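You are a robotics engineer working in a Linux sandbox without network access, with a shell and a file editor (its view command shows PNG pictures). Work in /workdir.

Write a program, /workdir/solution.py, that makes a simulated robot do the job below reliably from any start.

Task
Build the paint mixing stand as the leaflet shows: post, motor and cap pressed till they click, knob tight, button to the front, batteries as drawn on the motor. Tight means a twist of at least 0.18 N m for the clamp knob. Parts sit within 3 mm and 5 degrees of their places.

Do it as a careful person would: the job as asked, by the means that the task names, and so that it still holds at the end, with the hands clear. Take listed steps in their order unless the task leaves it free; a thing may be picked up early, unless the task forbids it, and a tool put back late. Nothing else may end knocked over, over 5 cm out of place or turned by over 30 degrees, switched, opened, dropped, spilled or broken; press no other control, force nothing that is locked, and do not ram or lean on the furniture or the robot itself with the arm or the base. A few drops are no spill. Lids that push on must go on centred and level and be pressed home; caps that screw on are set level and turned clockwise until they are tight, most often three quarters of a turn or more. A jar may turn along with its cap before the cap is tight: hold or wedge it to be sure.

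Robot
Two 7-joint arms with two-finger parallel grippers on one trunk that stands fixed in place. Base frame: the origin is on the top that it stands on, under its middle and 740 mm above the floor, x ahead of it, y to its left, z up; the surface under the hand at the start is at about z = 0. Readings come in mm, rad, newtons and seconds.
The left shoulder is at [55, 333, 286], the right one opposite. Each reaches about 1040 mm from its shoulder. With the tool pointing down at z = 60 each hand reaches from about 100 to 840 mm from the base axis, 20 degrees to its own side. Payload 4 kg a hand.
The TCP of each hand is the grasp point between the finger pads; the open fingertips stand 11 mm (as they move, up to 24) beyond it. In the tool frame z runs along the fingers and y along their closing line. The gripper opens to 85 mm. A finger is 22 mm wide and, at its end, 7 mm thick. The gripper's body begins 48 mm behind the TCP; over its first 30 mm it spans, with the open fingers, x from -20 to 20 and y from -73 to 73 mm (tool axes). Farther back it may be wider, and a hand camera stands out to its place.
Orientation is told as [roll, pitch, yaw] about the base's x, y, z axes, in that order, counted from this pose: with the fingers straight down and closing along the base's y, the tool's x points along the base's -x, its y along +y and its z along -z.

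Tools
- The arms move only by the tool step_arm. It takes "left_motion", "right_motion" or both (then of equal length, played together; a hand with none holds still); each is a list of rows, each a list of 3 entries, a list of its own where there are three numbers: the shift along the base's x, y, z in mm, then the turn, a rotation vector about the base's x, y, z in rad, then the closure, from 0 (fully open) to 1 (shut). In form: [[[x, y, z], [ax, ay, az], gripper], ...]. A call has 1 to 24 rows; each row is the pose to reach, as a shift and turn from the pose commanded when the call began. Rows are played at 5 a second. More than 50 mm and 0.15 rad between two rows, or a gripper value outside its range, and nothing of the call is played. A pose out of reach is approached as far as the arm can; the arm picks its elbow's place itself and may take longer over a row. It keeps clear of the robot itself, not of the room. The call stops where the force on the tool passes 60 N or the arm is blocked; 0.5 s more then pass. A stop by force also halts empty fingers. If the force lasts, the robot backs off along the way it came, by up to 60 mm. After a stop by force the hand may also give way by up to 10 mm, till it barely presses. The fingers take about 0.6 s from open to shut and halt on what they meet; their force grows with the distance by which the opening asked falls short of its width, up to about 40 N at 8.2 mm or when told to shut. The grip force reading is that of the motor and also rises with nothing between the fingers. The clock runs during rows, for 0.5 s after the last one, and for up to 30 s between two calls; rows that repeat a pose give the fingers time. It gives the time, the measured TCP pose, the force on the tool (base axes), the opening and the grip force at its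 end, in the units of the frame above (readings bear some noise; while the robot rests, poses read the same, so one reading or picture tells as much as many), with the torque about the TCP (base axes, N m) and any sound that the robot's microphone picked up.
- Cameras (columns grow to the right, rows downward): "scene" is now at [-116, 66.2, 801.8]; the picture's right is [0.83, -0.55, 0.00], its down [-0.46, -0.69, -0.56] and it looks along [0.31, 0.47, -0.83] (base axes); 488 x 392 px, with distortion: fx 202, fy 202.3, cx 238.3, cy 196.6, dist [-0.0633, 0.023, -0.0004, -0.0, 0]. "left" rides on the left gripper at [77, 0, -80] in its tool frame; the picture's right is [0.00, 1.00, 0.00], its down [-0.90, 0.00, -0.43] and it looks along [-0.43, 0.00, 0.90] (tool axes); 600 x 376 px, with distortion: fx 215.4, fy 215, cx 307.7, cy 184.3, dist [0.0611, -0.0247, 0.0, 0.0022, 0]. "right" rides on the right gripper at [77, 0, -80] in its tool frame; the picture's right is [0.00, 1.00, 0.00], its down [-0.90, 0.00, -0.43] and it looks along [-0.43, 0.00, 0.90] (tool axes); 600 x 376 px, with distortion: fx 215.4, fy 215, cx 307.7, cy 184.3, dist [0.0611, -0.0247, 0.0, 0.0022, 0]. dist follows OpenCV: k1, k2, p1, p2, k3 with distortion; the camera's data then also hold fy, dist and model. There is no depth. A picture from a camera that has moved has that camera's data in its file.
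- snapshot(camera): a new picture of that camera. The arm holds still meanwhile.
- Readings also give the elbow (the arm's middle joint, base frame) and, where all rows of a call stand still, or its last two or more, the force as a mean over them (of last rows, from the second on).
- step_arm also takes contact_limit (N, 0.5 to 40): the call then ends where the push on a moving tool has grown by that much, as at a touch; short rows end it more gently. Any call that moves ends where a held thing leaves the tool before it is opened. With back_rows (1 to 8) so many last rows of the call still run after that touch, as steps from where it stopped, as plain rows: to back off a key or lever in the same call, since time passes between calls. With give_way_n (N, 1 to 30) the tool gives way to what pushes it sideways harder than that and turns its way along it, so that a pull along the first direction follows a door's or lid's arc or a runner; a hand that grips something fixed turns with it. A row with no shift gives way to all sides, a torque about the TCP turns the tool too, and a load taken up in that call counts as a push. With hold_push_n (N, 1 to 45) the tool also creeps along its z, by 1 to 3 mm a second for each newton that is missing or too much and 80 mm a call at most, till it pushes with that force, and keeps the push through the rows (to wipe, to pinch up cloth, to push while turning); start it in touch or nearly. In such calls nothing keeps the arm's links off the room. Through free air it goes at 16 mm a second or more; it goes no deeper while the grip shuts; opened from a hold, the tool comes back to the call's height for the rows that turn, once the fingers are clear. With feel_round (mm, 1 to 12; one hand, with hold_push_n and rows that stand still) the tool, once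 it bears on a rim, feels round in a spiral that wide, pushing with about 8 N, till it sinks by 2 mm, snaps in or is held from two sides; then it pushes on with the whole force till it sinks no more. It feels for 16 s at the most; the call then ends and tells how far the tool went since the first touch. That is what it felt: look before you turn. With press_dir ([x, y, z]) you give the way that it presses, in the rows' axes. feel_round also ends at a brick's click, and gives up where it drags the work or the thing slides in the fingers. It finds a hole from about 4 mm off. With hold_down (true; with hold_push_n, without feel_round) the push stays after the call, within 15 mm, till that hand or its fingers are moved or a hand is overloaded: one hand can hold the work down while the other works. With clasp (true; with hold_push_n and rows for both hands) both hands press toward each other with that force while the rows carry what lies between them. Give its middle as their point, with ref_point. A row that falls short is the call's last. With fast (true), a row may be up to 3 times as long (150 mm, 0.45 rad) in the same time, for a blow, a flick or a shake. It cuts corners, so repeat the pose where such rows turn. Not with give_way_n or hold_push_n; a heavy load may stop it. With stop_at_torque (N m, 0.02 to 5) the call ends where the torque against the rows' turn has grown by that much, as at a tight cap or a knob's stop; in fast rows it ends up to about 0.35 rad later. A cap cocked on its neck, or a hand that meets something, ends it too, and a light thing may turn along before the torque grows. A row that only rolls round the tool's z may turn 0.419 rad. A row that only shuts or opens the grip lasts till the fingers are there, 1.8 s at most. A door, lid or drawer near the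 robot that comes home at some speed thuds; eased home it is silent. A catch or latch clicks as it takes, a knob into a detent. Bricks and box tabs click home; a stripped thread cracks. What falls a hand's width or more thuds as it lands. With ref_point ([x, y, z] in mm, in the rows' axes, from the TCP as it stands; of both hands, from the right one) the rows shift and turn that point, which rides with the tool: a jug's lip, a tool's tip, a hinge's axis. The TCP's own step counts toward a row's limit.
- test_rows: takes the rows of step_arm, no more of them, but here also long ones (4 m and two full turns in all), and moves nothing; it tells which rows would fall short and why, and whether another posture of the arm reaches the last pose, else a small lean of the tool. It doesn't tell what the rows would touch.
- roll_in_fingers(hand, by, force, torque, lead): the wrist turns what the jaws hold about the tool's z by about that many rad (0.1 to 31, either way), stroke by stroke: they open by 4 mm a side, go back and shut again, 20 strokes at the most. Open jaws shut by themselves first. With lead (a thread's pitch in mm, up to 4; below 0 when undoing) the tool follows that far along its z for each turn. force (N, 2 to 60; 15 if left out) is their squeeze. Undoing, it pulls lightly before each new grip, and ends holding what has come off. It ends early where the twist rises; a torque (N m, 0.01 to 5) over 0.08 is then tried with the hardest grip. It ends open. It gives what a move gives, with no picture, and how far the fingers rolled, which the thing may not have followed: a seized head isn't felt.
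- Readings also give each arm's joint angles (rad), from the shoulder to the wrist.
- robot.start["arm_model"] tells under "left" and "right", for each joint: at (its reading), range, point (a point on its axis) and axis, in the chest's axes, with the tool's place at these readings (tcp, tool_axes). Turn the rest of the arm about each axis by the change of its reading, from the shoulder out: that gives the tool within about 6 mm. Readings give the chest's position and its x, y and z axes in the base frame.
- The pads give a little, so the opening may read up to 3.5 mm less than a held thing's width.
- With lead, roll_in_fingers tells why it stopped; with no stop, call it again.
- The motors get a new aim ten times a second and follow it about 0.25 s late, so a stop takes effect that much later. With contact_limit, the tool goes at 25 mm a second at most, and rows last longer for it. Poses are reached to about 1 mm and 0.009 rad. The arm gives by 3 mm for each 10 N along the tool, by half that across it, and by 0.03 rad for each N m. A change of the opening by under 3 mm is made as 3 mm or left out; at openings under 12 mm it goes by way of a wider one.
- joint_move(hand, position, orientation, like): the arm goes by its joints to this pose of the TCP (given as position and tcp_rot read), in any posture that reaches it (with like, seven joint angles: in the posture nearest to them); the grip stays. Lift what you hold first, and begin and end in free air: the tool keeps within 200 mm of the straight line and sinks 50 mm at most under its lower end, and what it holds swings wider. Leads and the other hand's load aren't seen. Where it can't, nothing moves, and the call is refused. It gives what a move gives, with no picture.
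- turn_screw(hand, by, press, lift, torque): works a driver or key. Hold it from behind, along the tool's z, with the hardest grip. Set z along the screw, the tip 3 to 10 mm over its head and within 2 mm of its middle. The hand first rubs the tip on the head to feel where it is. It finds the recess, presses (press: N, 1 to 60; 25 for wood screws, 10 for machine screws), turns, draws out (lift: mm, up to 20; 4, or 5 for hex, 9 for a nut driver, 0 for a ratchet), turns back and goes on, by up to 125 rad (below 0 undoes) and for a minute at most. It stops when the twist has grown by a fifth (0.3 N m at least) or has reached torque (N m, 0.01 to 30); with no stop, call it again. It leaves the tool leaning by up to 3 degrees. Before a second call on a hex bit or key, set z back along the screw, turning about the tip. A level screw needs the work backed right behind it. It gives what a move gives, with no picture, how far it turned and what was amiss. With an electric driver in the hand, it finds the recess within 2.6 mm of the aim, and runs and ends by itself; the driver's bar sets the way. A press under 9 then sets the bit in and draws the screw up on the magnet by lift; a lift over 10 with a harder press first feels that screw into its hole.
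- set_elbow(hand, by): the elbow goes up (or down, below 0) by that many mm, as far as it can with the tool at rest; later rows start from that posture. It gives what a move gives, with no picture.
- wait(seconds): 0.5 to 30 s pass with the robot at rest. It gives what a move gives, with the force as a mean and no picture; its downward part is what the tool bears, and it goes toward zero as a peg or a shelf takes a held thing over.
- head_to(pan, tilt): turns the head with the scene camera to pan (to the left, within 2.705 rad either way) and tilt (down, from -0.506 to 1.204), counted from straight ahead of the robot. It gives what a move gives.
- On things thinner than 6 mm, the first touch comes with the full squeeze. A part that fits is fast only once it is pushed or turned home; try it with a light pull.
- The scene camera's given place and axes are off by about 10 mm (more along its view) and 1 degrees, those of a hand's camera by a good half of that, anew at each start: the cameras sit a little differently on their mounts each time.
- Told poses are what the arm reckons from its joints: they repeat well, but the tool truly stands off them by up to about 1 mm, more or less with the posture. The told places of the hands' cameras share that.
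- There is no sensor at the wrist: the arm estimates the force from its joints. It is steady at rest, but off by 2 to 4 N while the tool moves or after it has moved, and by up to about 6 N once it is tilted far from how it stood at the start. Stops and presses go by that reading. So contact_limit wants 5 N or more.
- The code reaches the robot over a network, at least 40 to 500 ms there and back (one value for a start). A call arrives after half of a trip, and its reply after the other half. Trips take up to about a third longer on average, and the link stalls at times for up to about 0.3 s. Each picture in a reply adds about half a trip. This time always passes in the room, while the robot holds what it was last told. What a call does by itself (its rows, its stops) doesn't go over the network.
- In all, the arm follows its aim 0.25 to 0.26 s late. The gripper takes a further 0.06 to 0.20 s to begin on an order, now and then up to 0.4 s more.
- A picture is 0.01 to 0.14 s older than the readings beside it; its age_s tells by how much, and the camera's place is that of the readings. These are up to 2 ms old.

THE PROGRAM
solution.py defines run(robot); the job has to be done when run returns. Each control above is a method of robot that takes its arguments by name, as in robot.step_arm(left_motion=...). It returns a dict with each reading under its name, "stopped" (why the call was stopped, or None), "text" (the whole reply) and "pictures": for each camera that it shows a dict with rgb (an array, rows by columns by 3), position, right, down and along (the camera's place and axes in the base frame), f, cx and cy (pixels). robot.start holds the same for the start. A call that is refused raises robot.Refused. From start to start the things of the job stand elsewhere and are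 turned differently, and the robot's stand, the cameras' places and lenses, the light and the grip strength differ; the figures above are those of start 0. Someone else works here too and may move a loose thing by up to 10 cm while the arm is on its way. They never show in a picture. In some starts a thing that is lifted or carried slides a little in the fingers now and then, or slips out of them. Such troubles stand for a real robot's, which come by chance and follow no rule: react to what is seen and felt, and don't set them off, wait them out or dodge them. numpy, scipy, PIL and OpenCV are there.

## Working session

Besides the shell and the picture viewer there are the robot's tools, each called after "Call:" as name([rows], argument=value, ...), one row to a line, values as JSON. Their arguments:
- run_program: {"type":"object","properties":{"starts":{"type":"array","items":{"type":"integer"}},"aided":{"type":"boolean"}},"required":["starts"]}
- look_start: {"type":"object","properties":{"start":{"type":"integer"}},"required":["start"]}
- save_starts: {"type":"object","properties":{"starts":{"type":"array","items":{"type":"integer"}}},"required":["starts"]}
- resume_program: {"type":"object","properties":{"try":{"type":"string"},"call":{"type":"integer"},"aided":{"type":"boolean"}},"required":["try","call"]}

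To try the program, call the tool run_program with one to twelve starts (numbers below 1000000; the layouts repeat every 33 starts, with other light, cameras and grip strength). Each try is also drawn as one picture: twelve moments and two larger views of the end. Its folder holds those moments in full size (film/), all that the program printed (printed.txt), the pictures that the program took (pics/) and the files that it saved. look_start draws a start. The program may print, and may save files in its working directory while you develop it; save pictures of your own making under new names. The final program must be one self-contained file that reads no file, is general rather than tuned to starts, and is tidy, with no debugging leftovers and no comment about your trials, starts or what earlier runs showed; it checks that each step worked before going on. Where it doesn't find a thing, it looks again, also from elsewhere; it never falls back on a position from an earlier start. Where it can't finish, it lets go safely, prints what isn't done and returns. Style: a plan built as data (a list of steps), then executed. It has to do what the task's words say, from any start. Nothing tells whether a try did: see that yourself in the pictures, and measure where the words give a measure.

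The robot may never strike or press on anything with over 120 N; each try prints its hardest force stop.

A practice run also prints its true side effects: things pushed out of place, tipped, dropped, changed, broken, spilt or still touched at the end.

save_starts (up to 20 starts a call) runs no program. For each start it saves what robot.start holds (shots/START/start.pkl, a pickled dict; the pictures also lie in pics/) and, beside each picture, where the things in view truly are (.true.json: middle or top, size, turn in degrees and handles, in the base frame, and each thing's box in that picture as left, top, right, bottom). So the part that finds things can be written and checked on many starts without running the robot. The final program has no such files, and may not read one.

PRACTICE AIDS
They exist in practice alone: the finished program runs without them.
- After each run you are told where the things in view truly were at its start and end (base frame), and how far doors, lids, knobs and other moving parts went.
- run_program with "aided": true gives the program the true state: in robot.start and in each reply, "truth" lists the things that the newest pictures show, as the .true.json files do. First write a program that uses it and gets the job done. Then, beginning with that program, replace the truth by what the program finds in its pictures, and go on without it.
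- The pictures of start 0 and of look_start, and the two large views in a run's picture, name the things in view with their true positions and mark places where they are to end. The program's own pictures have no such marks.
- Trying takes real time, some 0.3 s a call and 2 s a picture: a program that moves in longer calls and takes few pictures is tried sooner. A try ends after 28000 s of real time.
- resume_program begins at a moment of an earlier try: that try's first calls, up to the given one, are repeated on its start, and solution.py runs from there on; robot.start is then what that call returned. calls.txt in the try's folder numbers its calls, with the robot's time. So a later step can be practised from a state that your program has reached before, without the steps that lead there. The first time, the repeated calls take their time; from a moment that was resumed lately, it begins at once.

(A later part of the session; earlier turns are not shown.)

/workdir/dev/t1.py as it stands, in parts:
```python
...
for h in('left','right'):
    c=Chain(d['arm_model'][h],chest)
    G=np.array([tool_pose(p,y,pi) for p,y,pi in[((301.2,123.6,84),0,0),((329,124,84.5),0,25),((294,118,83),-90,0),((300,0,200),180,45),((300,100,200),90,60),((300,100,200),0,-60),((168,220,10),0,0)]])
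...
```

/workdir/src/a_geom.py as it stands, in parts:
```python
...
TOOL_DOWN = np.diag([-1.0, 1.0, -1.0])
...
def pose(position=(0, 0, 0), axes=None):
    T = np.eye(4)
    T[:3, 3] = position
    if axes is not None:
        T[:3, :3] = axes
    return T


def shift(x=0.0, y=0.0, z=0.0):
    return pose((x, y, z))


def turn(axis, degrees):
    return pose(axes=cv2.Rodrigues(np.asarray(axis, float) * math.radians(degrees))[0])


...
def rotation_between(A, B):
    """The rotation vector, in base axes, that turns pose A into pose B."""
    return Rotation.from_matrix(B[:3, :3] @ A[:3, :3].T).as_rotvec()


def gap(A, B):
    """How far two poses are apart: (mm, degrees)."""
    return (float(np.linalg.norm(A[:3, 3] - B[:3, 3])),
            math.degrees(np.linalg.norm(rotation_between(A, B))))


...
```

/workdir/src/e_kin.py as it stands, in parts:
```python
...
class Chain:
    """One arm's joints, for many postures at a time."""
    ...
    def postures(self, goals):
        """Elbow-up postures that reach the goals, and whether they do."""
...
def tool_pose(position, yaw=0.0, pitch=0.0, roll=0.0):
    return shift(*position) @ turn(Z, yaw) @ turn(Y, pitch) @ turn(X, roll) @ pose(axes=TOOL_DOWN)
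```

View /workdir/dev/m.png

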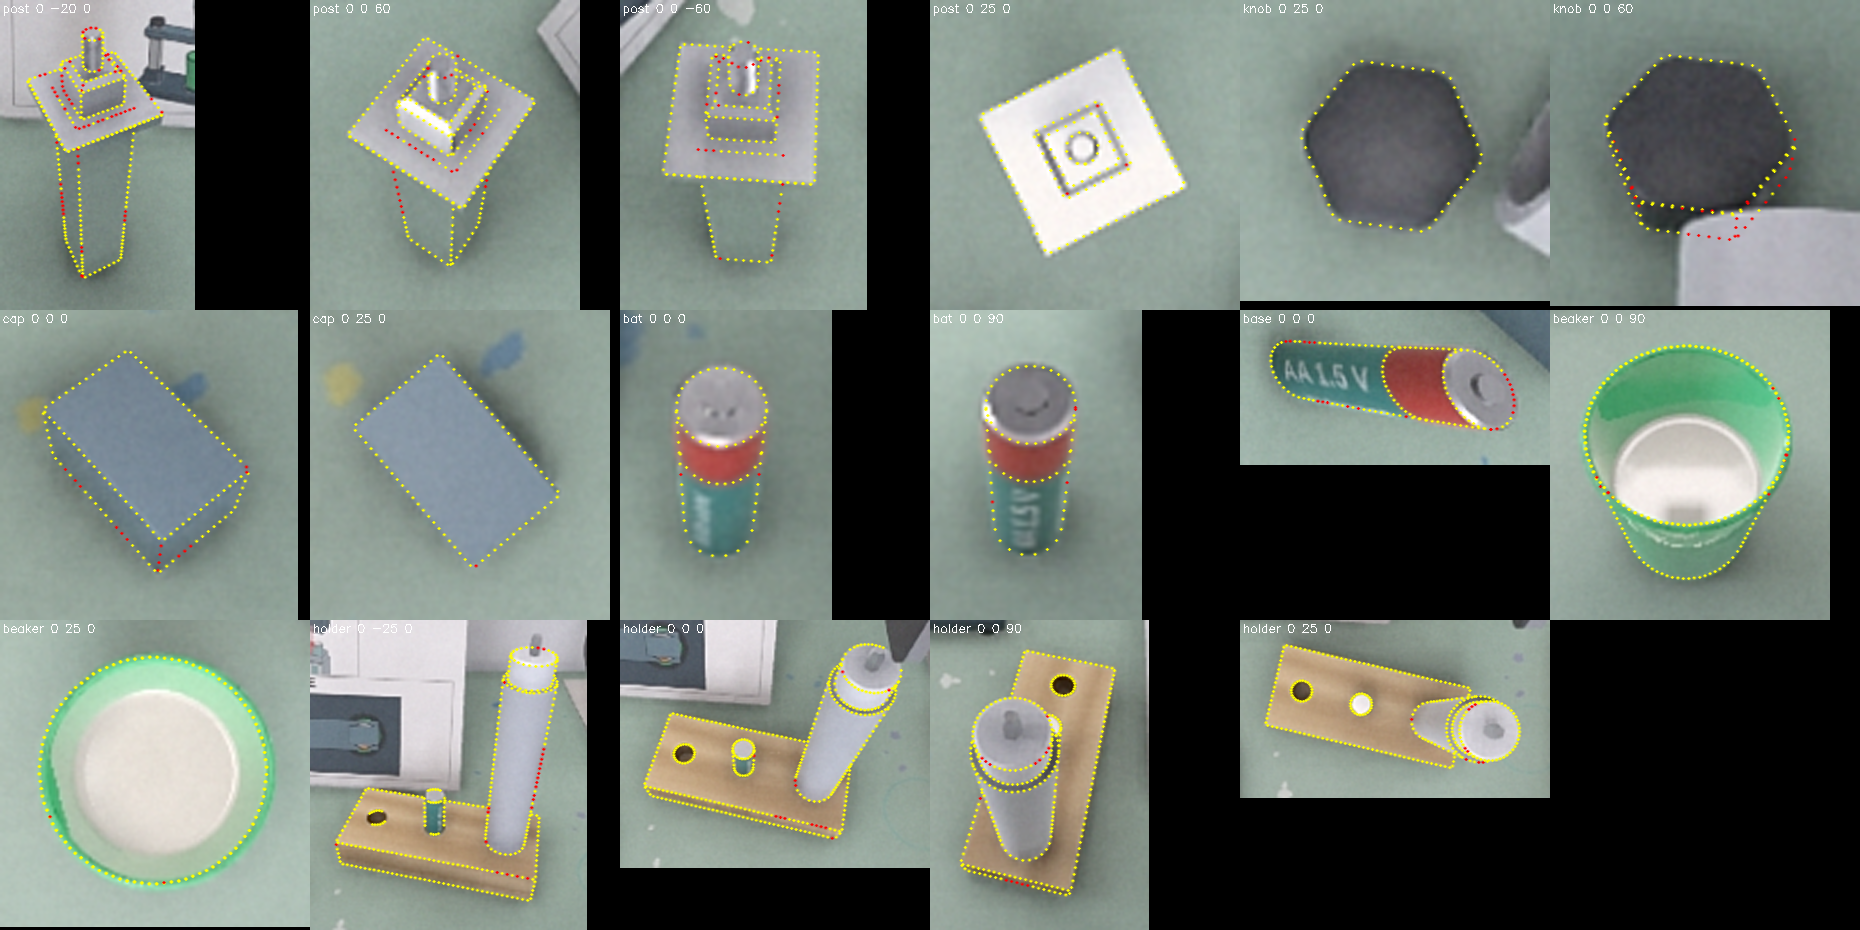

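```bash
cd /workdir; cat > dev/xlib2.py <<'E'
import pickle
np.set_printoptions(suppress=True,linewidth=200,precision=2)
def tipz(w): return 11+math.sqrt(57.49**2-(37-(85.4-w)/2)**2)-44
class Ex:
    def __init__(s,robot):
        s.r=robot; s.last=robot.start; s.shots=[]
        s.g={h:(0. if s.last[h+'_width']>84 else 1.) for h in('left','right')}
        m=robot.start.get('arm_model') or ARM_MODEL
        chest=pose((0,0.1,285.8))
        s.ch={h:Chain(m[h],chest) for h in('left','right')}
    def T(s,h): return pose(s.last[h+'_position'],Rotation.from_euler('xyz',s.last[h+'_tcp_rot']).as_matrix()@TOOL_DOWN)
    def q(s,h): return np.array(s.last[h+'_joint angles'])
    def show(s,h,tag=''):
        l=s.last
        extra=[t for t in l['text'].split('\n') if not t.startswith(('time','left','right','chest','head','truth'))]
        print(tag,'t',l['time'],h,l[h+'_position'],np.round(np.degrees(l[h+'_tcp_rot']),1),'F',l[h+'_ft_force'],'T',l[h+'_ft_torque'],'w',l[h+'_width'],l[h+'_finger_force'],'q',s.q(h),extra)
    def step(s,h,rows,**kw):
        s.last=s.r.step_arm(**{h+'_motion':[[[float(a) for a in d],[float(a) for a in w],float(s.g[h])] for d,w in rows]},**kw); return s.last
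    def go(s,h,G,step=45,ang=0.14,**kw):
        for it in range(6):
            T=s.T(h);d=G[:3,3]-T[:3,3];w=rotation_between(T,G)
            n=max(1,int(np.ceil(max(np.linalg.norm(d)/step,np.linalg.norm(w)/ang))))
            s.step(h,[(d*k/n,w*k/n) for k in range(1,min(n,24)+1)],**kw)
            if s.last['stopped']: s.show(h,'STOP')
            if n<=24 or s.last['stopped']: break
    def fine(s,h,G,n=3):
        for i in range(n):
            s.go(h,G)
            if gap(s.T(h),G)[0]<0.3 and gap(s.T(h),G)[1]<0.15: break
    def rel(s,h,d,**kw): s.go(h,shift(*d)@s.T(h),**kw)
    def grip(s,h,w):
        s.g[h]=float(np.clip(1-w/85,0,1)); s.step(h,[(np.zeros(3),np.zeros(3))]*2)
    def jm(s,h,G):
        q,ok=s.ch[h].postures(G[None]);q=np.clip(q[0],-3,3)
        try:
            s.last=s.r.joint_move(hand=h,position=[float(a) for a in G[:3,3]],orientation=[float(a) for a in Rotation.from_matrix(G[:3,:3]@TOOL_DOWN).as_euler('xyz')],like=[float(a) for a in q])
            s.show(h,f'jm like {q}')
        except s.r.Refused as e: print('REFUSED',h,G[:3,3],q,e); return False
        return True
    def snap(s,h,tag='',held=None):
        r=s.r.snapshot(camera=h); d=dict(r['pictures'][h]); d['tag']=tag; d['hand']=h
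        d['tools']={k:s.T(k) for k in('left','right')}; d['widths']={k:s.last[k+'_width'] for k in('left','right')}
        if h!='scene': T=s.T(h); d['tcp'],d['R']=T[:3,3],T[:3,:3]; d['width']=s.last[h+'_width']
        d['truth']=r.get('truth'); d['held']=held
        s.shots.append(d); return d
    def truth(s,*names):
        r=s.r.snapshot(camera='scene')
        for t in r.get('truth') or []:
            if t['name'] in names: print('   TRUE',t)
    def save(s): pickle.dump(s.shots,open('shots.pkl','wb'))
E
python3 - <<'E'
import pickle
d=pickle.load(open('/workdir/shots/1/start.pkl','rb'))
open('/workdir/dev/xlib2.py','a').write('ARM_MODEL='+repr(d['arm_model'])+'\n')
E
cat > dev/e3.py <<'E'
def run(robot):
    x=Ex(robot)
    try: main(x)
    finally: x.save()
def main(x):
    L,R='left','right'
    # accuracy
    G=tool_pose((300,200,330),90)
    x.jm(L,G)
    for d in([0,0,0],[0,0,0],[0,0,0],[.3,0,0],[0,.3,0],[-.5,0,0],[0,0,-.5],[20,0,0],[0,0,0],[0,0,0],[0,-30,0],[0,0,0],[0,0,0]):
        G=shift(*d)@G; x.go(L,G); T=x.T(L); print('acc',d,T[:3,3]-G[:3,3],rotation_between(G,T)*1000)
    x.last=x.r.wait(seconds=2); T=x.T(L); print('wait',T[:3,3]-G[:3,3],rotation_between(G,T)*1000)
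    # own fingers over the bare table
    for h,p,yaw in((L,(190,60,150),90),(R,(200,-100,200),30)):
        if h==R: x.jm(L,tool_pose((300,350,400),90))
        x.jm(h,tool_pose((p[0],p[1],350),yaw)); x.go(h,tool_pose(p,yaw))
        for w in(85,70,50,30,15,0):
            x.grip(h,w); x.snap(h,f'own {w}'); x.show(h,f'w{w}')
        x.grip(h,85); x.go(h,tool_pose((p[0],p[1],350),yaw))
    C=np.array([330,-20,430.])
    O=tool_pose((0,0,0),90,-115.5); O[:3,3]=C-O[:3,:3]@[77,0,-80]
    x.jm(R,tool_pose((330,-200,400),90)); x.jm(R,O)
    for yaw,z in((-90,-45),(180,-45),(90,-45),(135,-45),(180,-120)):
        x.jm(L,tool_pose(C+[0,225,z],yaw)); x.snap(R,f'gripper {yaw}')
    x.jm(L,tool_pose(C+[0,225,-45],-90))
    for w in(42,14):
        x.grip(L,w); x.snap(R,f'gripper w{w}')
    def demo(name,G,opening,ask,drop,views=((-90,0),(180,0),(-90,-60))):
        x.grip(L,opening)
        x.jm(L,shift(z=380-G[2,3])@G); x.go(L,shift(z=30)@G); x.fine(L,shift(z=30)@G); x.fine(L,G)
        x.snap(L,name+' before')
        x.grip(L,ask); x.show(L,name+' grip'); x.snap(L,name+' gripped')
        x.rel(L,(0,0,20),step=10); x.show(L,name+' lifted'); x.go(L,shift(z=380-G[2,3])@G); x.snap(L,name+' held')
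        for yaw,pitch in views:
            P=tool_pose((0,0,0),yaw,pitch); P[:3,3]=C+[0,75,18]-P[:3,2]*drop
            x.go(L,shift(0,130,60)@P); x.go(L,P); x.show(L,name); x.snap(R,f'{name} {yaw} {pitch}')
        x.go(L,shift(0,130,60)@P); x.go(L,shift(z=380-G[2,3])@G); x.go(L,shift(z=30)@G); x.fine(L,shift(z=30)@G)
        x.go(L,shift(z=0.3)@G,contact_limit=10); x.grip(L,opening); x.go(L,shift(z=380-G[2,3])@G)
    demo('cap',tool_pose((232.6,-60.3,10+tipz(26)),-140),60,0,34)
    demo('bat',tool_pose((212.2,9.5,30+tipz(14)),180),40,0,50)
    demo('knob',tool_pose((313,354.1,7+tipz(28)),-98.5-60),45,0,30,views=((-90,0),(-90,-60),(-90,-85)))
    demo('post',tool_pose((389.2,273.4,111+tipz(14)),-64.2-90),45,0,135,views=((-90,0),(-135,0),(-90,-60)))
    x.truth('square post','clamp knob','battery cap','red-tipped battery')
E
cat src/a_geom.py src/c_view.py src/e_kin.py dev/xlib2.py dev/e3.py > solution.py; python3 - <<'E'
exec(open('/workdir/solution.py').read())
import pickle
d=pickle.load(open('/workdir/shots/1/start.pkl','rb'))
ch={h:Chain(d['arm_model'][h],pose((0,0,285.8))) for h in('left','right')}
C=np.array([330,-20,430.])
O=tool_pose((0,0,0),90,-115.5); O[:3,3]=C-O[:3,:3]@[77,0,-80];print(O,ch['right'].postures(O[None]))
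for drop in(30,135):
  for yaw,pitch in((-90,0),(180,0),(-90,-60),(-90,-85)):
    P=tool_pose((0,0,0),yaw,pitch); P[:3,3]=C+[0,75,18]-P[:3,2]*drop;print(P[:3,3],P[:3,2],*ch['left'].postures(P[None]))
for G in(tool_pose((232.6,-60.3,10+tipz(26)),-140),tool_pose((212.2,9.5,30+tipz(14)),180),tool_pose((313,354.1,7+tipz(28)),-98.5-60),tool_pose((389.2,273.4,111+tipz(14)),-64.2-90)): print(*ch['left'].postures(G[None]))
E
```

```text
[[  0.    -1.     0.   330.  ]
 [  0.43   0.     0.9   19.06]
 [ -0.9    0.     0.43 533.94]
 [  0.     0.     0.     1.  ]] (array([[ 0.26,  0.34,  0.01,  2.35, -1.99,  1.87, -0.46]]), array([ True]))
[330.  55. 478.] [ 0.  0. -1.] [[ 0.79  0.2   0.    1.08 -0.    1.86 -2.36]] [ True]
[330.  55. 478.] [ 0.  0. -1.] [[ 0.79  0.2   0.    1.08 -0.    1.86 -0.79]] [ True]
[330.    80.98 463.  ] [ 0.   -0.87 -0.5 ] [[-0.06 -0.07  0.01  1.93 -1.05  1.49 -1.29]] [ True]
[330.    84.89 450.61] [ 0.   -1.   -0.09] [[-0.22  0.14  0.01  2.23 -1.34  1.67 -0.75]] [ True]
[330.  55. 583.] [ 0.  0. -1.] [[ 0.79  0.38 -0.    0.43  0.    2.33 -2.36]] [ True]
[330.  55. 583.] [ 0.  0. -1.] [[ 0.79  0.38 -0.    0.43  0.    2.33 -0.79]] [ True]
[330.   171.91 515.5 ] [ 0.   -0.87 -0.5 ] [[-0.38 -0.05  0.01  1.74 -0.98  1.84 -1.27]] [ True]
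[330.   189.49 459.77] [ 0.   -1.   -0.09] [[-0.55  0.2   0.01  2.11 -1.11  1.91 -0.73]] [ True]
[[ 1.15  0.68 -0.    1.92  0.    0.54 -1.85]] [ True]
[[ 1.12  0.54 -0.    2.15  0.    0.45 -1.12]] [ True]
[[-0.1   0.52 -0.    2.48  0.01  0.15 -0.28]] [ True]
[[ 0.17  0.32  0.    2.12 -0.    0.7  -0.62]] [ True]
```

```bash
cd /workdir; sed -i 's/C=np.array(\[330,-20,430.\])/C=np.array([330,-20,370.])/; s/O=tool_pose((0,0,0),90,-115.5)/O=tool_pose((0,0,0),-90,115.5)/; s/views=((-90,0),(-135,0),(-90,-60))/views=((-90,-10),(-135,-10),(-90,-60))/; s/x.jm(R,tool_pose((330,-200,400),90)); x.jm(R,O)/x.jm(R,tool_pose((330,-200,400),90)); assert x.jm(R,O)/' dev/e3.py; cat src/a_geom.py src/c_view.py src/e_kin.py dev/xlib2.py dev/e3.py > solution.py; python3 - <<'E'
exec(open('/workdir/solution.py').read())
ch={h:Chain(ARM_MODEL[h],pose((0,0,285.8))) for h in('left','right')}
C=np.array([330,-20,370.])
O=tool_pose((0,0,0),-90,115.5); O[:3,3]=C-O[:3,:3]@[77,0,-80];print(O,ch['right'].postures(O[None]))
E
```

```text
[[  0.     1.    -0.   330.  ]
 [ -0.43   0.     0.9   85.36]
 [  0.9    0.     0.43 334.94]
 [  0.     0.     0.     1.  ]] (array([[ 0.47,  1.  ,  0.01,  2.31, -1.96,  2.09, -2.97]]), array([ True]))
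```

Call:
run_program(starts=[1], aided=true)

```text
start 1: the program crashed; ended at 82 s after 50 calls; force stops 0; side effects: none; picture: runs/005_start1/film.png
truly, at the start (base frame, mm): green mixing beaker middle [119.0, -166.0, 39.0], turned -75.0 degrees; mixer arm middle [168.0, 220.0, 10.0], turned 103.0 degrees; long whisk middle [369.0, -117.0, 101.0], turned -103.0 degrees; red-tipped battery middle [213.0, 9.0, 25.0], turned -68.0 degrees; red-tipped battery middle [381.0, -67.0, 31.0], turned -103.0 degrees; square post middle [389.0, 273.0, 68.0], turned -64.0 degrees; clamp knob middle [313.0, 354.0, 10.0], turned -98.0 degrees; mixer motor middle [287.0, 283.0, 19.0], turned -33.0 degrees; battery cap middle [233.0, -60.0, 12.0], turned 40.0 degrees; whisk holder middle [379.0, -71.0, 74.0], turned -103.0 degrees; mixer leaflet middle [554.0, 115.0, 133.0], turned -94.0 degrees; orange spinner arm middle [335.0, -240.0, 13.0], turned 0.0 degrees; blue spinner arm middle [335.0, -305.0, 13.0], turned 0.0 degrees; mixer stand base middle [295.0, 124.0, 24.0], turned -90.0 degrees; spinner leaflet middle [569.0, -440.0, 133.0], turned -90.0 degrees; canvas peg middle [185.0, -240.0, 15.0], turned -90.0 degrees
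truly, at the end (base frame, mm): green mixing beaker middle [119.0, -166.0, 39.0], turned -75.0 degrees; mixer arm middle [168.0, 220.0, 10.0], turned 103.0 degrees; long whisk middle [369.0, -117.0, 101.0], turned -103.0 degrees; red-tipped battery middle [213.0, 9.0, 25.0], turned -68.0 degrees; red-tipped battery middle [381.0, -67.0, 31.0], turned -103.0 degrees; square post middle [389.0, 273.0, 68.0], turned -64.0 degrees; clamp knob middle [313.0, 354.0, 10.0], turned -98.0 degrees; mixer motor middle [287.0, 283.0, 19.0], turned -33.0 degrees; battery cap middle [233.0, -60.0, 12.0], turned 40.0 degrees; orange spinner arm middle [335.0, -240.0, 13.0], turned 0.0 degrees; whisk holder middle [379.0, -71.0, 74.0], turned -103.0 degrees; blue spinner arm middle [335.0, -305.0, 13.0], turned 0.0 degrees; canvas peg middle [185.0, -240.0, 15.0], turned -90.0 degrees; canvas peg middle [185.0, -295.0, 15.0], turned -90.0 degrees; thrust ring middle [195.0, -355.0, 6.0], turned -90.0 degrees; mixer stand base middle [295.0, 124.0, 24.0], turned -90.0 degrees
15 t 35.3 left [190.1, 60.3, 150.3] [ 0.2 -0.3 90.1] F [-1.4, -0.3, -2.3] T [-0.13, -0.1, 0.23] w 15.1 0.1 q [ 0.82  0.25 -0.36  2.19  0.13  0.73  0.31] []
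w0 t 37.2 left [190.1, 60.3, 150.2] [ 0.2 -0.3 90.1] F [-1.3, -0.3, -2.3] T [-0.13, -0.09, 0.23] w 0.0 32.6 q [ 0.82  0.25 -0.36  2.19  0.13  0.73  0.31] []
jm like [-0.07 -0.18  0.02  1.72  0.    1.6   1.65] t 45.9 left [300.1, 350.1, 400.1] [ 0.  -0.2 89.8] F [-0.9, -1.4, -2.3] T [0.1, -0.22, 0.07] w 84.8 0.1 q [-0.03 -0.18  0.04  1.72  0.01  1.6   1.65] []
jm like [ 1.03 -0.1   0.01  1.81  0.    1.43  2.65] t 49.8 right [199.7, -100.4, 350.4] [-0.1  0.  30. ] F [-0.1, 0.4, -0.7] T [-0.07, -0.09, 0.03] w 85.1 0.1 q [ 0.97 -0.1  -0.04  1.81 -0.    1.43  2.65] []
w85 t 52.9 right [200.2, -99.6, 199.5] [ 0.2  0.1 30. ] F [-2.0, 0.6, 0.0] T [-0.04, -0.46, 0.04] w 85.1 0.2 q [ 0.95  0.06 -0.07  2.19  0.    0.89  2.65] []
w70 t 54.8 right [200.1, -99.6, 199.4] [ 0.2  0.1 30. ] F [-2.0, 0.7, -0.2] T [-0.06, -0.46, 0.03] w 70.4 0.2 q [ 0.95  0.06 -0.07  2.19  0.    0.89  2.65] []
w50 t 57.0 right [200.1, -99.6, 199.4] [ 0.2  0.1 30. ] F [-2.0, 0.6, -0.3] T [-0.02, -0.46, 0.02] w 50.4 0.1 q [ 0.95  0.06 -0.07  2.19  0.    0.89  2.65] []
w30 t 59.0 right [200.1, -99.6, 199.3] [ 0.2  0.1 30. ] F [-2.0, 0.6, 0.0] T [-0.04, -0.45, 0.04] w 30.4 0.2 q [ 0.95  0.06 -0.07  2.19  0.    0.89  2.65] []
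w15 t 61.0 right [200.1, -99.6, 199.3] [ 0.2  0.1 30. ] F [-2.0, 0.6, 0.1] T [-0.05, -0.47, 0.03] w 15.1 0.0 q [ 0.95  0.06 -0.07  2.19  0.    0.89  2.65] []
w0 t 63.0 right [200.1, -99.6, 199.3] [ 0.2  0.1 30. ] F [-1.9, 0.7, 0.0] T [-0.05, -0.45, 0.03] w 0.0 34.1 q [ 0.95  0.06 -0.07  2.19  0.    0.89  2.65] []
jm like [ 0.45 -0.04  0.01  1.6   0.    1.58 -2.02] t 81.4 right [329.1, -199.7, 399.5] [ 0.1  0.1 90.2] F [-1.3, 1.1, -2.4] T [-0.11, -0.19, -0.07] w 84.8 0.0 q [ 0.38 -0.03 -0.06  1.59 -0.    1.58 -2.01] []
REFUSED right [330.    85.36 334.94] [ 0.47  1.    0.01  2.31 -1.96  2.09 -2.97] it found no way there; nothing moved
Traceback (most recent call last):
  File "solution.py", line 457, in run
    try: main(x)
         ~~~~^^^
  File "solution.py", line 476, in main
    x.jm(R,tool_pose((330,-200,400),90)); assert x.jm(R,O)
                                                 ~~~~^^^^^
AssertionError
```

```bash
cd /workdir; head -22 runs/005_start1/printed.txt; cat runs/005_start1/calls.txt | tail -8
```

```text
jm like [ 0.5  -0.08  0.01  1.86  0.    1.36  1.08] t 5.3 left [300.5, 199.7, 330.1] [ 0.  -0.2 90. ] F [-0.4, -1.6, -0.9] T [0.17, -0.12, 0.07] w 85.1 0.2 q [ 0.48 -0.08 -0.01  1.86  0.    1.36  1.08] []
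acc [0, 0, 0] [-0.6  0.5 -0.3] [-5.   -4.    0.21]
acc [0, 0, 0] [ 0.1 -0.2  0.5] [ 2.01  9.   -1.79]
acc [0, 0, 0] [-0.2 -0.2  0.3] [ 4.  -0.  -1.8]
acc [0.3, 0, 0] [ 0.6  0.2 -0.9] [-5.   -3.    0.21]
acc [0, 0.3, 0] [-0.7 -0.3  0.4] [-5.   -3.   -1.79]
acc [-0.5, 0, 0] [-0.2 -0.5  0.3] [4.   0.01 7.2 ]
acc [0, 0, -0.5] [ 0.9  0.8 -0.3] [4.  0.  0.2]
acc [20, 0, 0] [ 0.1  0.4 -0.2] [4.   2.   0.21]
acc [0, 0, 0] [-0.2  0.  -0.2] [-5.   -4.    0.21]
acc [0, 0, 0] [-0.2  0.  -0.3] [-5.   -4.    0.21]
acc [0, -30, 0] [-0.5 -0.7  0.5] [ 4.01  9.   -1.78]
acc [0, 0, 0] [ 0.4 -0.3  0.8] [ 3.  -0.  -1.8]
acc [0, 0, 0] [ 0.4  0.6 -0.7] [-5.   -3.    0.21]
wait [ 0.3  0.4 -0.7] [-5.   -3.    0.21]
jm like [ 1.12 -0.03  0.    1.75 -0.    1.42  0.45] t 24.3 left [190.0, 59.9, 350.0] [ 0.   0.2 90.1] F [-0.6, 0.2, -1.2] T [0.0, -0.08, 0.04] w 85.1 0.0 q [ 0.77 -0.02 -0.34  1.74 -0.01  1.42  0.47] []
w85 t 27.3 left [190.1, 60.3, 150.3] [ 0.   0.2 90.1] F [-1.2, -0.5, -2.1] T [-0.1, -0.12, 0.31] w 85.1 0.1 q [ 0.81  0.24 -0.36  2.19  0.13  0.72  0.31] []
w70 t 29.3 left [190.1, 60.3, 150.2] [ 0.2 -0.3 90.1] F [-1.3, -0.1, -2.3] T [-0.16, -0.1, 0.22] w 70.4 0.1 q [ 0.82  0.25 -0.36  2.19  0.13  0.73  0.31] []
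w50 t 31.4 left [190.1, 60.3, 150.2] [ 0.2 -0.3 90.1] F [-1.3, -0.2, -2.2] T [-0.14, -0.09, 0.23] w 50.4 0.1 q [ 0.82  0.25 -0.36  2.19  0.13  0.73  0.31] []
w30 t 33.4 left [190.1, 60.3, 150.2] [ 0.2 -0.3 90.1] F [-1.3, -0.3, -2.3] T [-0.14, -0.11, 0.22] w 30.4 0.1 q [ 0.82  0.25 -0.36  2.19  0.13  0.73  0.31] []
w15 t 35.3 left [190.1, 60.3, 150.3] [ 0.2 -0.3 90.1] F [-1.4, -0.3, -2.3] T [-0.13, -0.1, 0.23] w 15.1 0.1 q [ 0.82  0.25 -0.36  2.19  0.13  0.73  0.31] []
w0 t 37.2 left [190.1, 60.3, 150.2] [ 0.2 -0.3 90.1] F [-1.3, -0.3, -2.3] T [-0.13, -0.09, 0.23] w 0.0 32.6 q [ 0.82  0.25 -0.36  2.19  0.13  0.73  0.31] []
42 59.4 s snapshot
43 61.0 s step_arm
44 61.4 s snapshot
45 63.0 s step_arm
46 63.3 s snapshot
47 65.3 s step_arm
48 67.0 s step_arm
49 81.4 s joint_move
```

```bash
cd /workdir; python3 - <<'E'
import re
s=open('dev/e3.py').read()
a=s.index('    for d in([0,0,0]');b=s.index('    C=np.array')
s=s[:a]+'''    T0=x.T(L)
    def rep(tag): T=x.T(L); print(tag,T[:3,3]-T0[:3,3],rotation_between(T0,T)*1000)
    o=np.zeros(3)
    for k in range(12): x.step(L,[(np.array([.25,0,0]),o)]); rep(f'x {.25*(k+1)}')
    for k in range(8): x.step(L,[(np.array([-.25,0,0]),o)]); rep(f'x {3-.25*(k+1)}')
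    for k in range(10): x.step(L,[(o,np.array([.002,0,0]))]); rep(f'rx {2*(k+1)}')
    x.step(L,[(np.array([-1,0,0]),np.array([-.02,0,0]))]); rep('zero')
    for k in range(6):
        x.step(L,[(np.array([0,0,20]),np.array([0,0,0.1])),(np.array([.3,0.3,0]),np.array([0,.002,0]))]); rep(f'updown xy {.3*(k+1)} ry {2*(k+1)}')
    for k in range(6):
        x.step(L,[(np.array([.3,0.3,-10]),o)]); rep(f'down xy {1.8+.3*(k+1)}')
    x.jm(L,tool_pose((300,350,400),90))
'''+s[b:]
s=s.replace('-90,115.5','-90,100').replace('C+[0,75,18]','C+[0,75,5]').replace('[330,-20,370.]','[300,0,370.]').replace('C+[0,225,z]','C+[0,215,z-20]').replace('C+[0,225,-45]','C+[0,215,-65]')
s=s.replace("x.jm(R,tool_pose((330,-200,400),90)); assert","assert")
open('dev/e3.py','w').write(s)
E
cat src/a_geom.py src/c_view.py src/e_kin.py dev/xlib2.py dev/e3.py > solution.py; python3 - <<'E'
exec(open('/workdir/solution.py').read())
ch={h:Chain(ARM_MODEL[h],pose((0,0,285.8))) for h in('left','right')}
for C in([330,-20,370.],[300,0,370.],[300,30,370.],[360,30,370.],[260,30,370.]):
  O=tool_pose((0,0,0),-90,100); O[:3,3]=C-O[:3,:3]@[77,0,-80];print(C,ch['right'].postures(O[None]))
E
```

```text
[330, -20, 370.0] (array([[ 0.35,  0.84,  0.01,  2.39, -1.9 ,  1.78, -3.06]]), array([ True]))
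[300, 0, 370.0] (array([[ 0.46,  0.84,  0.01,  2.45, -1.99,  1.82, -3.  ]]), array([ True]))
[300, 30, 370.0] (array([[ 0.55,  0.84,  0.01,  2.4 , -2.1 ,  1.8 , -3.06]]), array([ True]))
[360, 30, 370.0] (array([[ 0.46,  0.84,  0.01,  2.24, -2.04,  1.72,  3.08]]), array([ True]))
[260, 30, 370.0] (array([[ 0.64,  0.86,  0.01,  2.51, -2.16,  1.88, -2.96]]), array([ True]))
```

```bash
cd /workdir; sed -i 's/O=tool_pose((0,0,0),-90,100);/O=turn(Y,-20)@tool_pose((0,0,0),-90,100);/; s/\[300,0,370.\]/[330,0,370.]/' dev/e3.py; cat src/a_geom.py src/c_view.py src/e_kin.py dev/xlib2.py dev/e3.py > solution.py; python3 - <<'E'
exec(open('/workdir/solution.py').read())
ch={h:Chain(ARM_MODEL[h],pose((0,0,285.8))) for h in('left','right')}
for a in(-20,20):
  C=[330,0,370.];O=turn(Y,a)@tool_pose((0,0,0),-90,100); O[:3,3]=C-O[:3,:3]@[77,0,-80];print(C,ch['right'].postures(O[None]))
E
```

```text
[330, 0, 370.0] (array([[ 0.36,  0.81,  0.01,  2.25, -1.88,  1.72, -2.87]]), array([ True]))
[330, 0, 370.0] (array([[ 0.47,  0.82,  0.01,  2.48, -2.07,  1.82,  2.93]]), array([ True]))
```

Call:
run_program(starts=[1], aided=true)

```text
start 1: the program crashed; ended at 54 s after 46 calls; force stops 0; side effects: none; picture: runs/006_start1/film.png
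truly, at the start (base frame, mm): green mixing beaker middle [119.0, -166.0, 39.0], turned -75.0 degrees; mixer arm middle [168.0, 220.0, 10.0], turned 103.0 degrees; long whisk middle [369.0, -117.0, 101.0], turned -103.0 degrees; red-tipped battery middle [213.0, 9.0, 25.0], turned -68.0 degrees; red-tipped battery middle [381.0, -67.0, 31.0], turned -103.0 degrees; square post middle [389.0, 273.0, 68.0], turned -64.0 degrees; clamp knob middle [313.0, 354.0, 10.0], turned -98.0 degrees; mixer motor middle [287.0, 283.0, 19.0], turned -33.0 degrees; battery cap middle [233.0, -60.0, 12.0], turned 40.0 degrees; whisk holder middle [379.0, -71.0, 74.0], turned -103.0 degrees; mixer leaflet middle [554.0, 115.0, 133.0], turned -94.0 degrees; orange spinner arm middle [335.0, -240.0, 13.0], turned 0.0 degrees; blue spinner arm middle [335.0, -305.0, 13.0], turned 0.0 degrees; mixer stand base middle [295.0, 124.0, 24.0], turned -90.0 degrees; spinner leaflet middle [569.0, -440.0, 133.0], turned -90.0 degrees; canvas peg middle [185.0, -240.0, 15.0], turned -90.0 degrees
truly, at the end (base frame, mm): green mixing beaker middle [119.0, -166.0, 39.0], turned -75.0 degrees; mixer arm middle [168.0, 220.0, 10.0], turned 103.0 degrees; long whisk middle [369.0, -117.0, 101.0], turned -103.0 degrees; red-tipped battery middle [213.0, 9.0, 25.0], turned -68.0 degrees; red-tipped battery middle [381.0, -67.0, 31.0], turned -103.0 degrees; square post middle [389.0, 273.0, 68.0], turned -64.0 degrees; clamp knob middle [313.0, 354.0, 10.0], turned -98.0 degrees; mixer motor middle [287.0, 283.0, 19.0], turned -33.0 degrees; battery cap middle [233.0, -60.0, 12.0], turned 40.0 degrees; whisk holder middle [379.0, -71.0, 74.0], turned -103.0 degrees; orange spinner arm middle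 [335.0, -240.0, 13.0], turned 0.0 degrees; blue spinner arm middle [335.0, -305.0, 13.0], turned 0.0 degrees; mixer leaflet middle [554.0, 115.0, 133.0], turned -94.0 degrees; spinner leaflet middle [569.0, -440.0, 133.0], turned -90.0 degrees; canvas peg middle [185.0, -240.0, 15.0], turned -90.0 degrees; canvas peg middle [185.0, -295.0, 15.0], turned -90.0 degrees
[ 0.   0.  -0.1] [0. 0. 0.]
x 0.75 [ 0.   0.  -0.1] [0. 0. 0.]
x 1.0 [ 1.   0.4 -0.1] [0. 0. 0.]
x 1.25 [ 0.9  0.4 -0.1] [0. 0. 0.]
x 1.5 [ 0.9  0.4 -0.1] [0. 0. 0.]
x 1.75 [ 0.9  0.4 -0.1] [0. 0. 0.]
x 2.0 [ 0.9  0.4 -0.1] [0. 0. 0.]
x 2.25 [ 1.8  0.4 -0.2] [0. 0. 0.]
x 2.5 [ 1.7  0.4 -0.2] [0. 0. 0.]
x 2.75 [ 1.7  0.4 -0.2] [0. 0. 0.]
x 3.0 [ 1.7  0.4 -0.2] [0. 0. 0.]
x 2.75 [ 1.7  0.4 -0.2] [0. 0. 0.]
x 2.5 [ 1.7  0.4 -0.2] [0. 0. 0.]
x 2.25 [ 1.7  0.4 -0.2] [0. 0. 0.]
x 2.0 [ 1.7  0.4 -0.2] [0. 0. 0.]
x 1.75 [ 0.6  0.3 -0.3] [-0.  0. -2.]
x 1.5 [ 0.6  0.4 -0.2] [0. 0. 0.]
x 1.25 [ 0.6  0.4 -0.3] [0. 0. 0.]
x 1.0 [ 0.6  0.4 -0.2] [0. 0. 0.]
rx 2 [ 0.6  0.4 -0.3] [0. 0. 0.]
rx 4 [ 0.6  0.4 -0.2] [0. 0. 0.]
rx 6 [ 0.6  0.4 -0.2] [0. 0. 0.]
rx 8 [ 0.6  0.4 -0.3] [0. 0. 0.]
rx 10 [ 0.5  0.2 -0.3] [ 9.    2.01 -1.98]
rx 12 [ 0.7  0.3 -0.3] [9.   2.02 0.01]
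rx 14 [ 0.7  0.3 -0.3] [9.   2.02 0.01]
rx 16 [ 0.7  0.3 -0.3] [9.   2.02 0.01]
rx 18 [ 0.7  0.3 -0.3] [9.   2.02 0.01]
rx 20 [ 0.7  0.2 -0.3] [17.99  5.02 -1.94]
zero [ 0.2  0.  -0.5] [-5.   -1.01 -2.  ]
updown xy 0.3 ry 2 [0.1 0.6 0.2] [-6.01  3.99  0.  ]
updown xy 0.6 ry 4 [-0.1  0.4 -0.1] [ 1.    4.   -3.99]
updown xy 0.8999999999999999 ry 6 [ 0.8  0.6 -0.5] [-3.01  9.   -1.99]
updown xy 1.2 ry 8 [ 0.9  1.1 -0.2] [-5.  7. -4.]
updown xy 1.5 ry 10 [ 1.   1.1 -0.4] [-7.01 11.99 -2.01]
updown xy 1.7999999999999998 ry 12 [1.  2.  0.3] [-0.   12.   -3.96]
down xy 2.1 [  1.3   2.8 -10.2] [ 2.   12.   -3.95]
down xy 2.4 [  1.7   2.6 -20.4] [-1.   12.   -3.97]
down xy 2.7 [  2.1   2.7 -30.5] [-7.   13.   -4.01]
down xy 3.0 [  2.1   3.3 -39.8] [-7.   13.   -4.01]
down xy 3.3 [  2.8   3.5 -50.7] [-7.   11.   -4.01]
down xy 3.5999999999999996 [  2.8   3.4 -60.3] [-7.   13.   -4.01]
jm like [-0.07 -0.18  0.02  1.72  0.    1.6   1.65] t 53.5 left [299.8, 350.3, 400.3] [-0.1  0.  89.9] F [0.1, -1.7, -1.2] T [0.12, -0.04, 0.13] w 85.1 0.0 q [-0.04 -0.18  0.04  1.72  0.01  1.6   1.65] []
REFUSED right [351.18  92.16 311.8 ] [ 0.36  0.81  0.01  2.25 -1.88  1.72 -2.87] it found no way there; nothing moved
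Traceback (most recent call last):
  File "solution.py", line 457, in run
    try: main(x)
         ~~~~^^^
  File "solution.py", line 478, in main
    assert x.jm(R,O)
           ~~~~^^^^^
AssertionError
```

```bash
cd /workdir; cut -c1-220 runs/006_start1/printed.txt | head -120
```

```text
jm like [ 0.5  -0.08  0.01  1.86  0.    1.36  1.08] t 5.3 left [300.1, 200.0, 330.2] [-0.1 -0.2 90.1] F [-0.3, -1.5, -0.9] T [0.19, -0.09, 0.05] w 85.1 0.2 q [ 0.39 -0.08 -0.1   1.86 -0.    1.36  1.08] []
x 0.25 [ 0.   0.  -0.1] [0. 0. 0.]
x 0.5 [ 0.   0.  -0.1] [0. 0. 0.]
x 0.75 [ 0.   0.  -0.1] [0. 0. 0.]
x 1.0 [ 1.   0.4 -0.1] [0. 0. 0.]
x 1.25 [ 0.9  0.4 -0.1] [0. 0. 0.]
x 1.5 [ 0.9  0.4 -0.1] [0. 0. 0.]
x 1.75 [ 0.9  0.4 -0.1] [0. 0. 0.]
x 2.0 [ 0.9  0.4 -0.1] [0. 0. 0.]
x 2.25 [ 1.8  0.4 -0.2] [0. 0. 0.]
x 2.5 [ 1.7  0.4 -0.2] [0. 0. 0.]
x 2.75 [ 1.7  0.4 -0.2] [0. 0. 0.]
x 3.0 [ 1.7  0.4 -0.2] [0. 0. 0.]
x 2.75 [ 1.7  0.4 -0.2] [0. 0. 0.]
x 2.5 [ 1.7  0.4 -0.2] [0. 0. 0.]
x 2.25 [ 1.7  0.4 -0.2] [0. 0. 0.]
x 2.0 [ 1.7  0.4 -0.2] [0. 0. 0.]
x 1.75 [ 0.6  0.3 -0.3] [-0.  0. -2.]
x 1.5 [ 0.6  0.4 -0.2] [0. 0. 0.]
x 1.25 [ 0.6  0.4 -0.3] [0. 0. 0.]
x 1.0 [ 0.6  0.4 -0.2] [0. 0. 0.]
rx 2 [ 0.6  0.4 -0.3] [0. 0. 0.]
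rx 4 [ 0.6  0.4 -0.2] [0. 0. 0.]
rx 6 [ 0.6  0.4 -0.2] [0. 0. 0.]
rx 8 [ 0.6  0.4 -0.3] [0. 0. 0.]
rx 10 [ 0.5  0.2 -0.3] [ 9.    2.01 -1.98]
rx 12 [ 0.7  0.3 -0.3] [9.   2.02 0.01]
rx 14 [ 0.7  0.3 -0.3] [9.   2.02 0.01]
rx 16 [ 0.7  0.3 -0.3] [9.   2.02 0.01]
rx 18 [ 0.7  0.3 -0.3] [9.   2.02 0.01]
rx 20 [ 0.7  0.2 -0.3] [17.99  5.02 -1.94]
zero [ 0.2  0.  -0.5] [-5.   -1.01 -2.  ]
updown xy 0.3 ry 2 [0.1 0.6 0.2] [-6.01  3.99  0.  ]
updown xy 0.6 ry 4 [-0.1  0.4 -0.1] [ 1.    4.   -3.99]
updown xy 0.8999999999999999 ry 6 [ 0.8  0.6 -0.5] [-3.01  9.   -1.99]
updown xy 1.2 ry 8 [ 0.9  1.1 -0.2] [-5.  7. -4.]
updown xy 1.5 ry 10 [ 1.   1.1 -0.4] [-7.01 11.99 -2.01]
updown xy 1.7999999999999998 ry 12 [1.  2.  0.3] [-0.   12.   -3.96]
down xy 2.1 [  1.3   2.8 -10.2] [ 2.   12.   -3.95]
down xy 2.4 [  1.7   2.6 -20.4] [-1.   12.   -3.97]
down xy 2.7 [  2.1   2.7 -30.5] [-7.   13.   -4.01]
down xy 3.0 [  2.1   3.3 -39.8] [-7.   13.   -4.01]
down xy 3.3 [  2.8   3.5 -50.7] [-7.   11.   -4.01]
down xy 3.5999999999999996 [  2.8   3.4 -60.3] [-7.   13.   -4.01]
jm like [-0.07 -0.18  0.02  1.72  0.    1.6   1.65] t 53.5 left [299.8, 350.3, 400.3] [-0.1  0.  89.9] F [0.1, -1.7, -1.2] T [0.12, -0.04, 0.13] w 85.1 0.0 q [-0.04 -0.18  0.04  1.72  0.01  1.6   1.65] []
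REFUSED right [351.18  92.16 311.8 ] [ 0.36  0.81  0.01  2.25 -1.88  1.72 -2.87] it found no way there; nothing moved
Traceback (most recent call last):
  File "solution.py", line 457, in run
    try: main(x)
         ~~~~^^^
  File "solution.py", line 478, in main
    assert x.jm(R,O)
           ~~~~^^^^^
AssertionError
```

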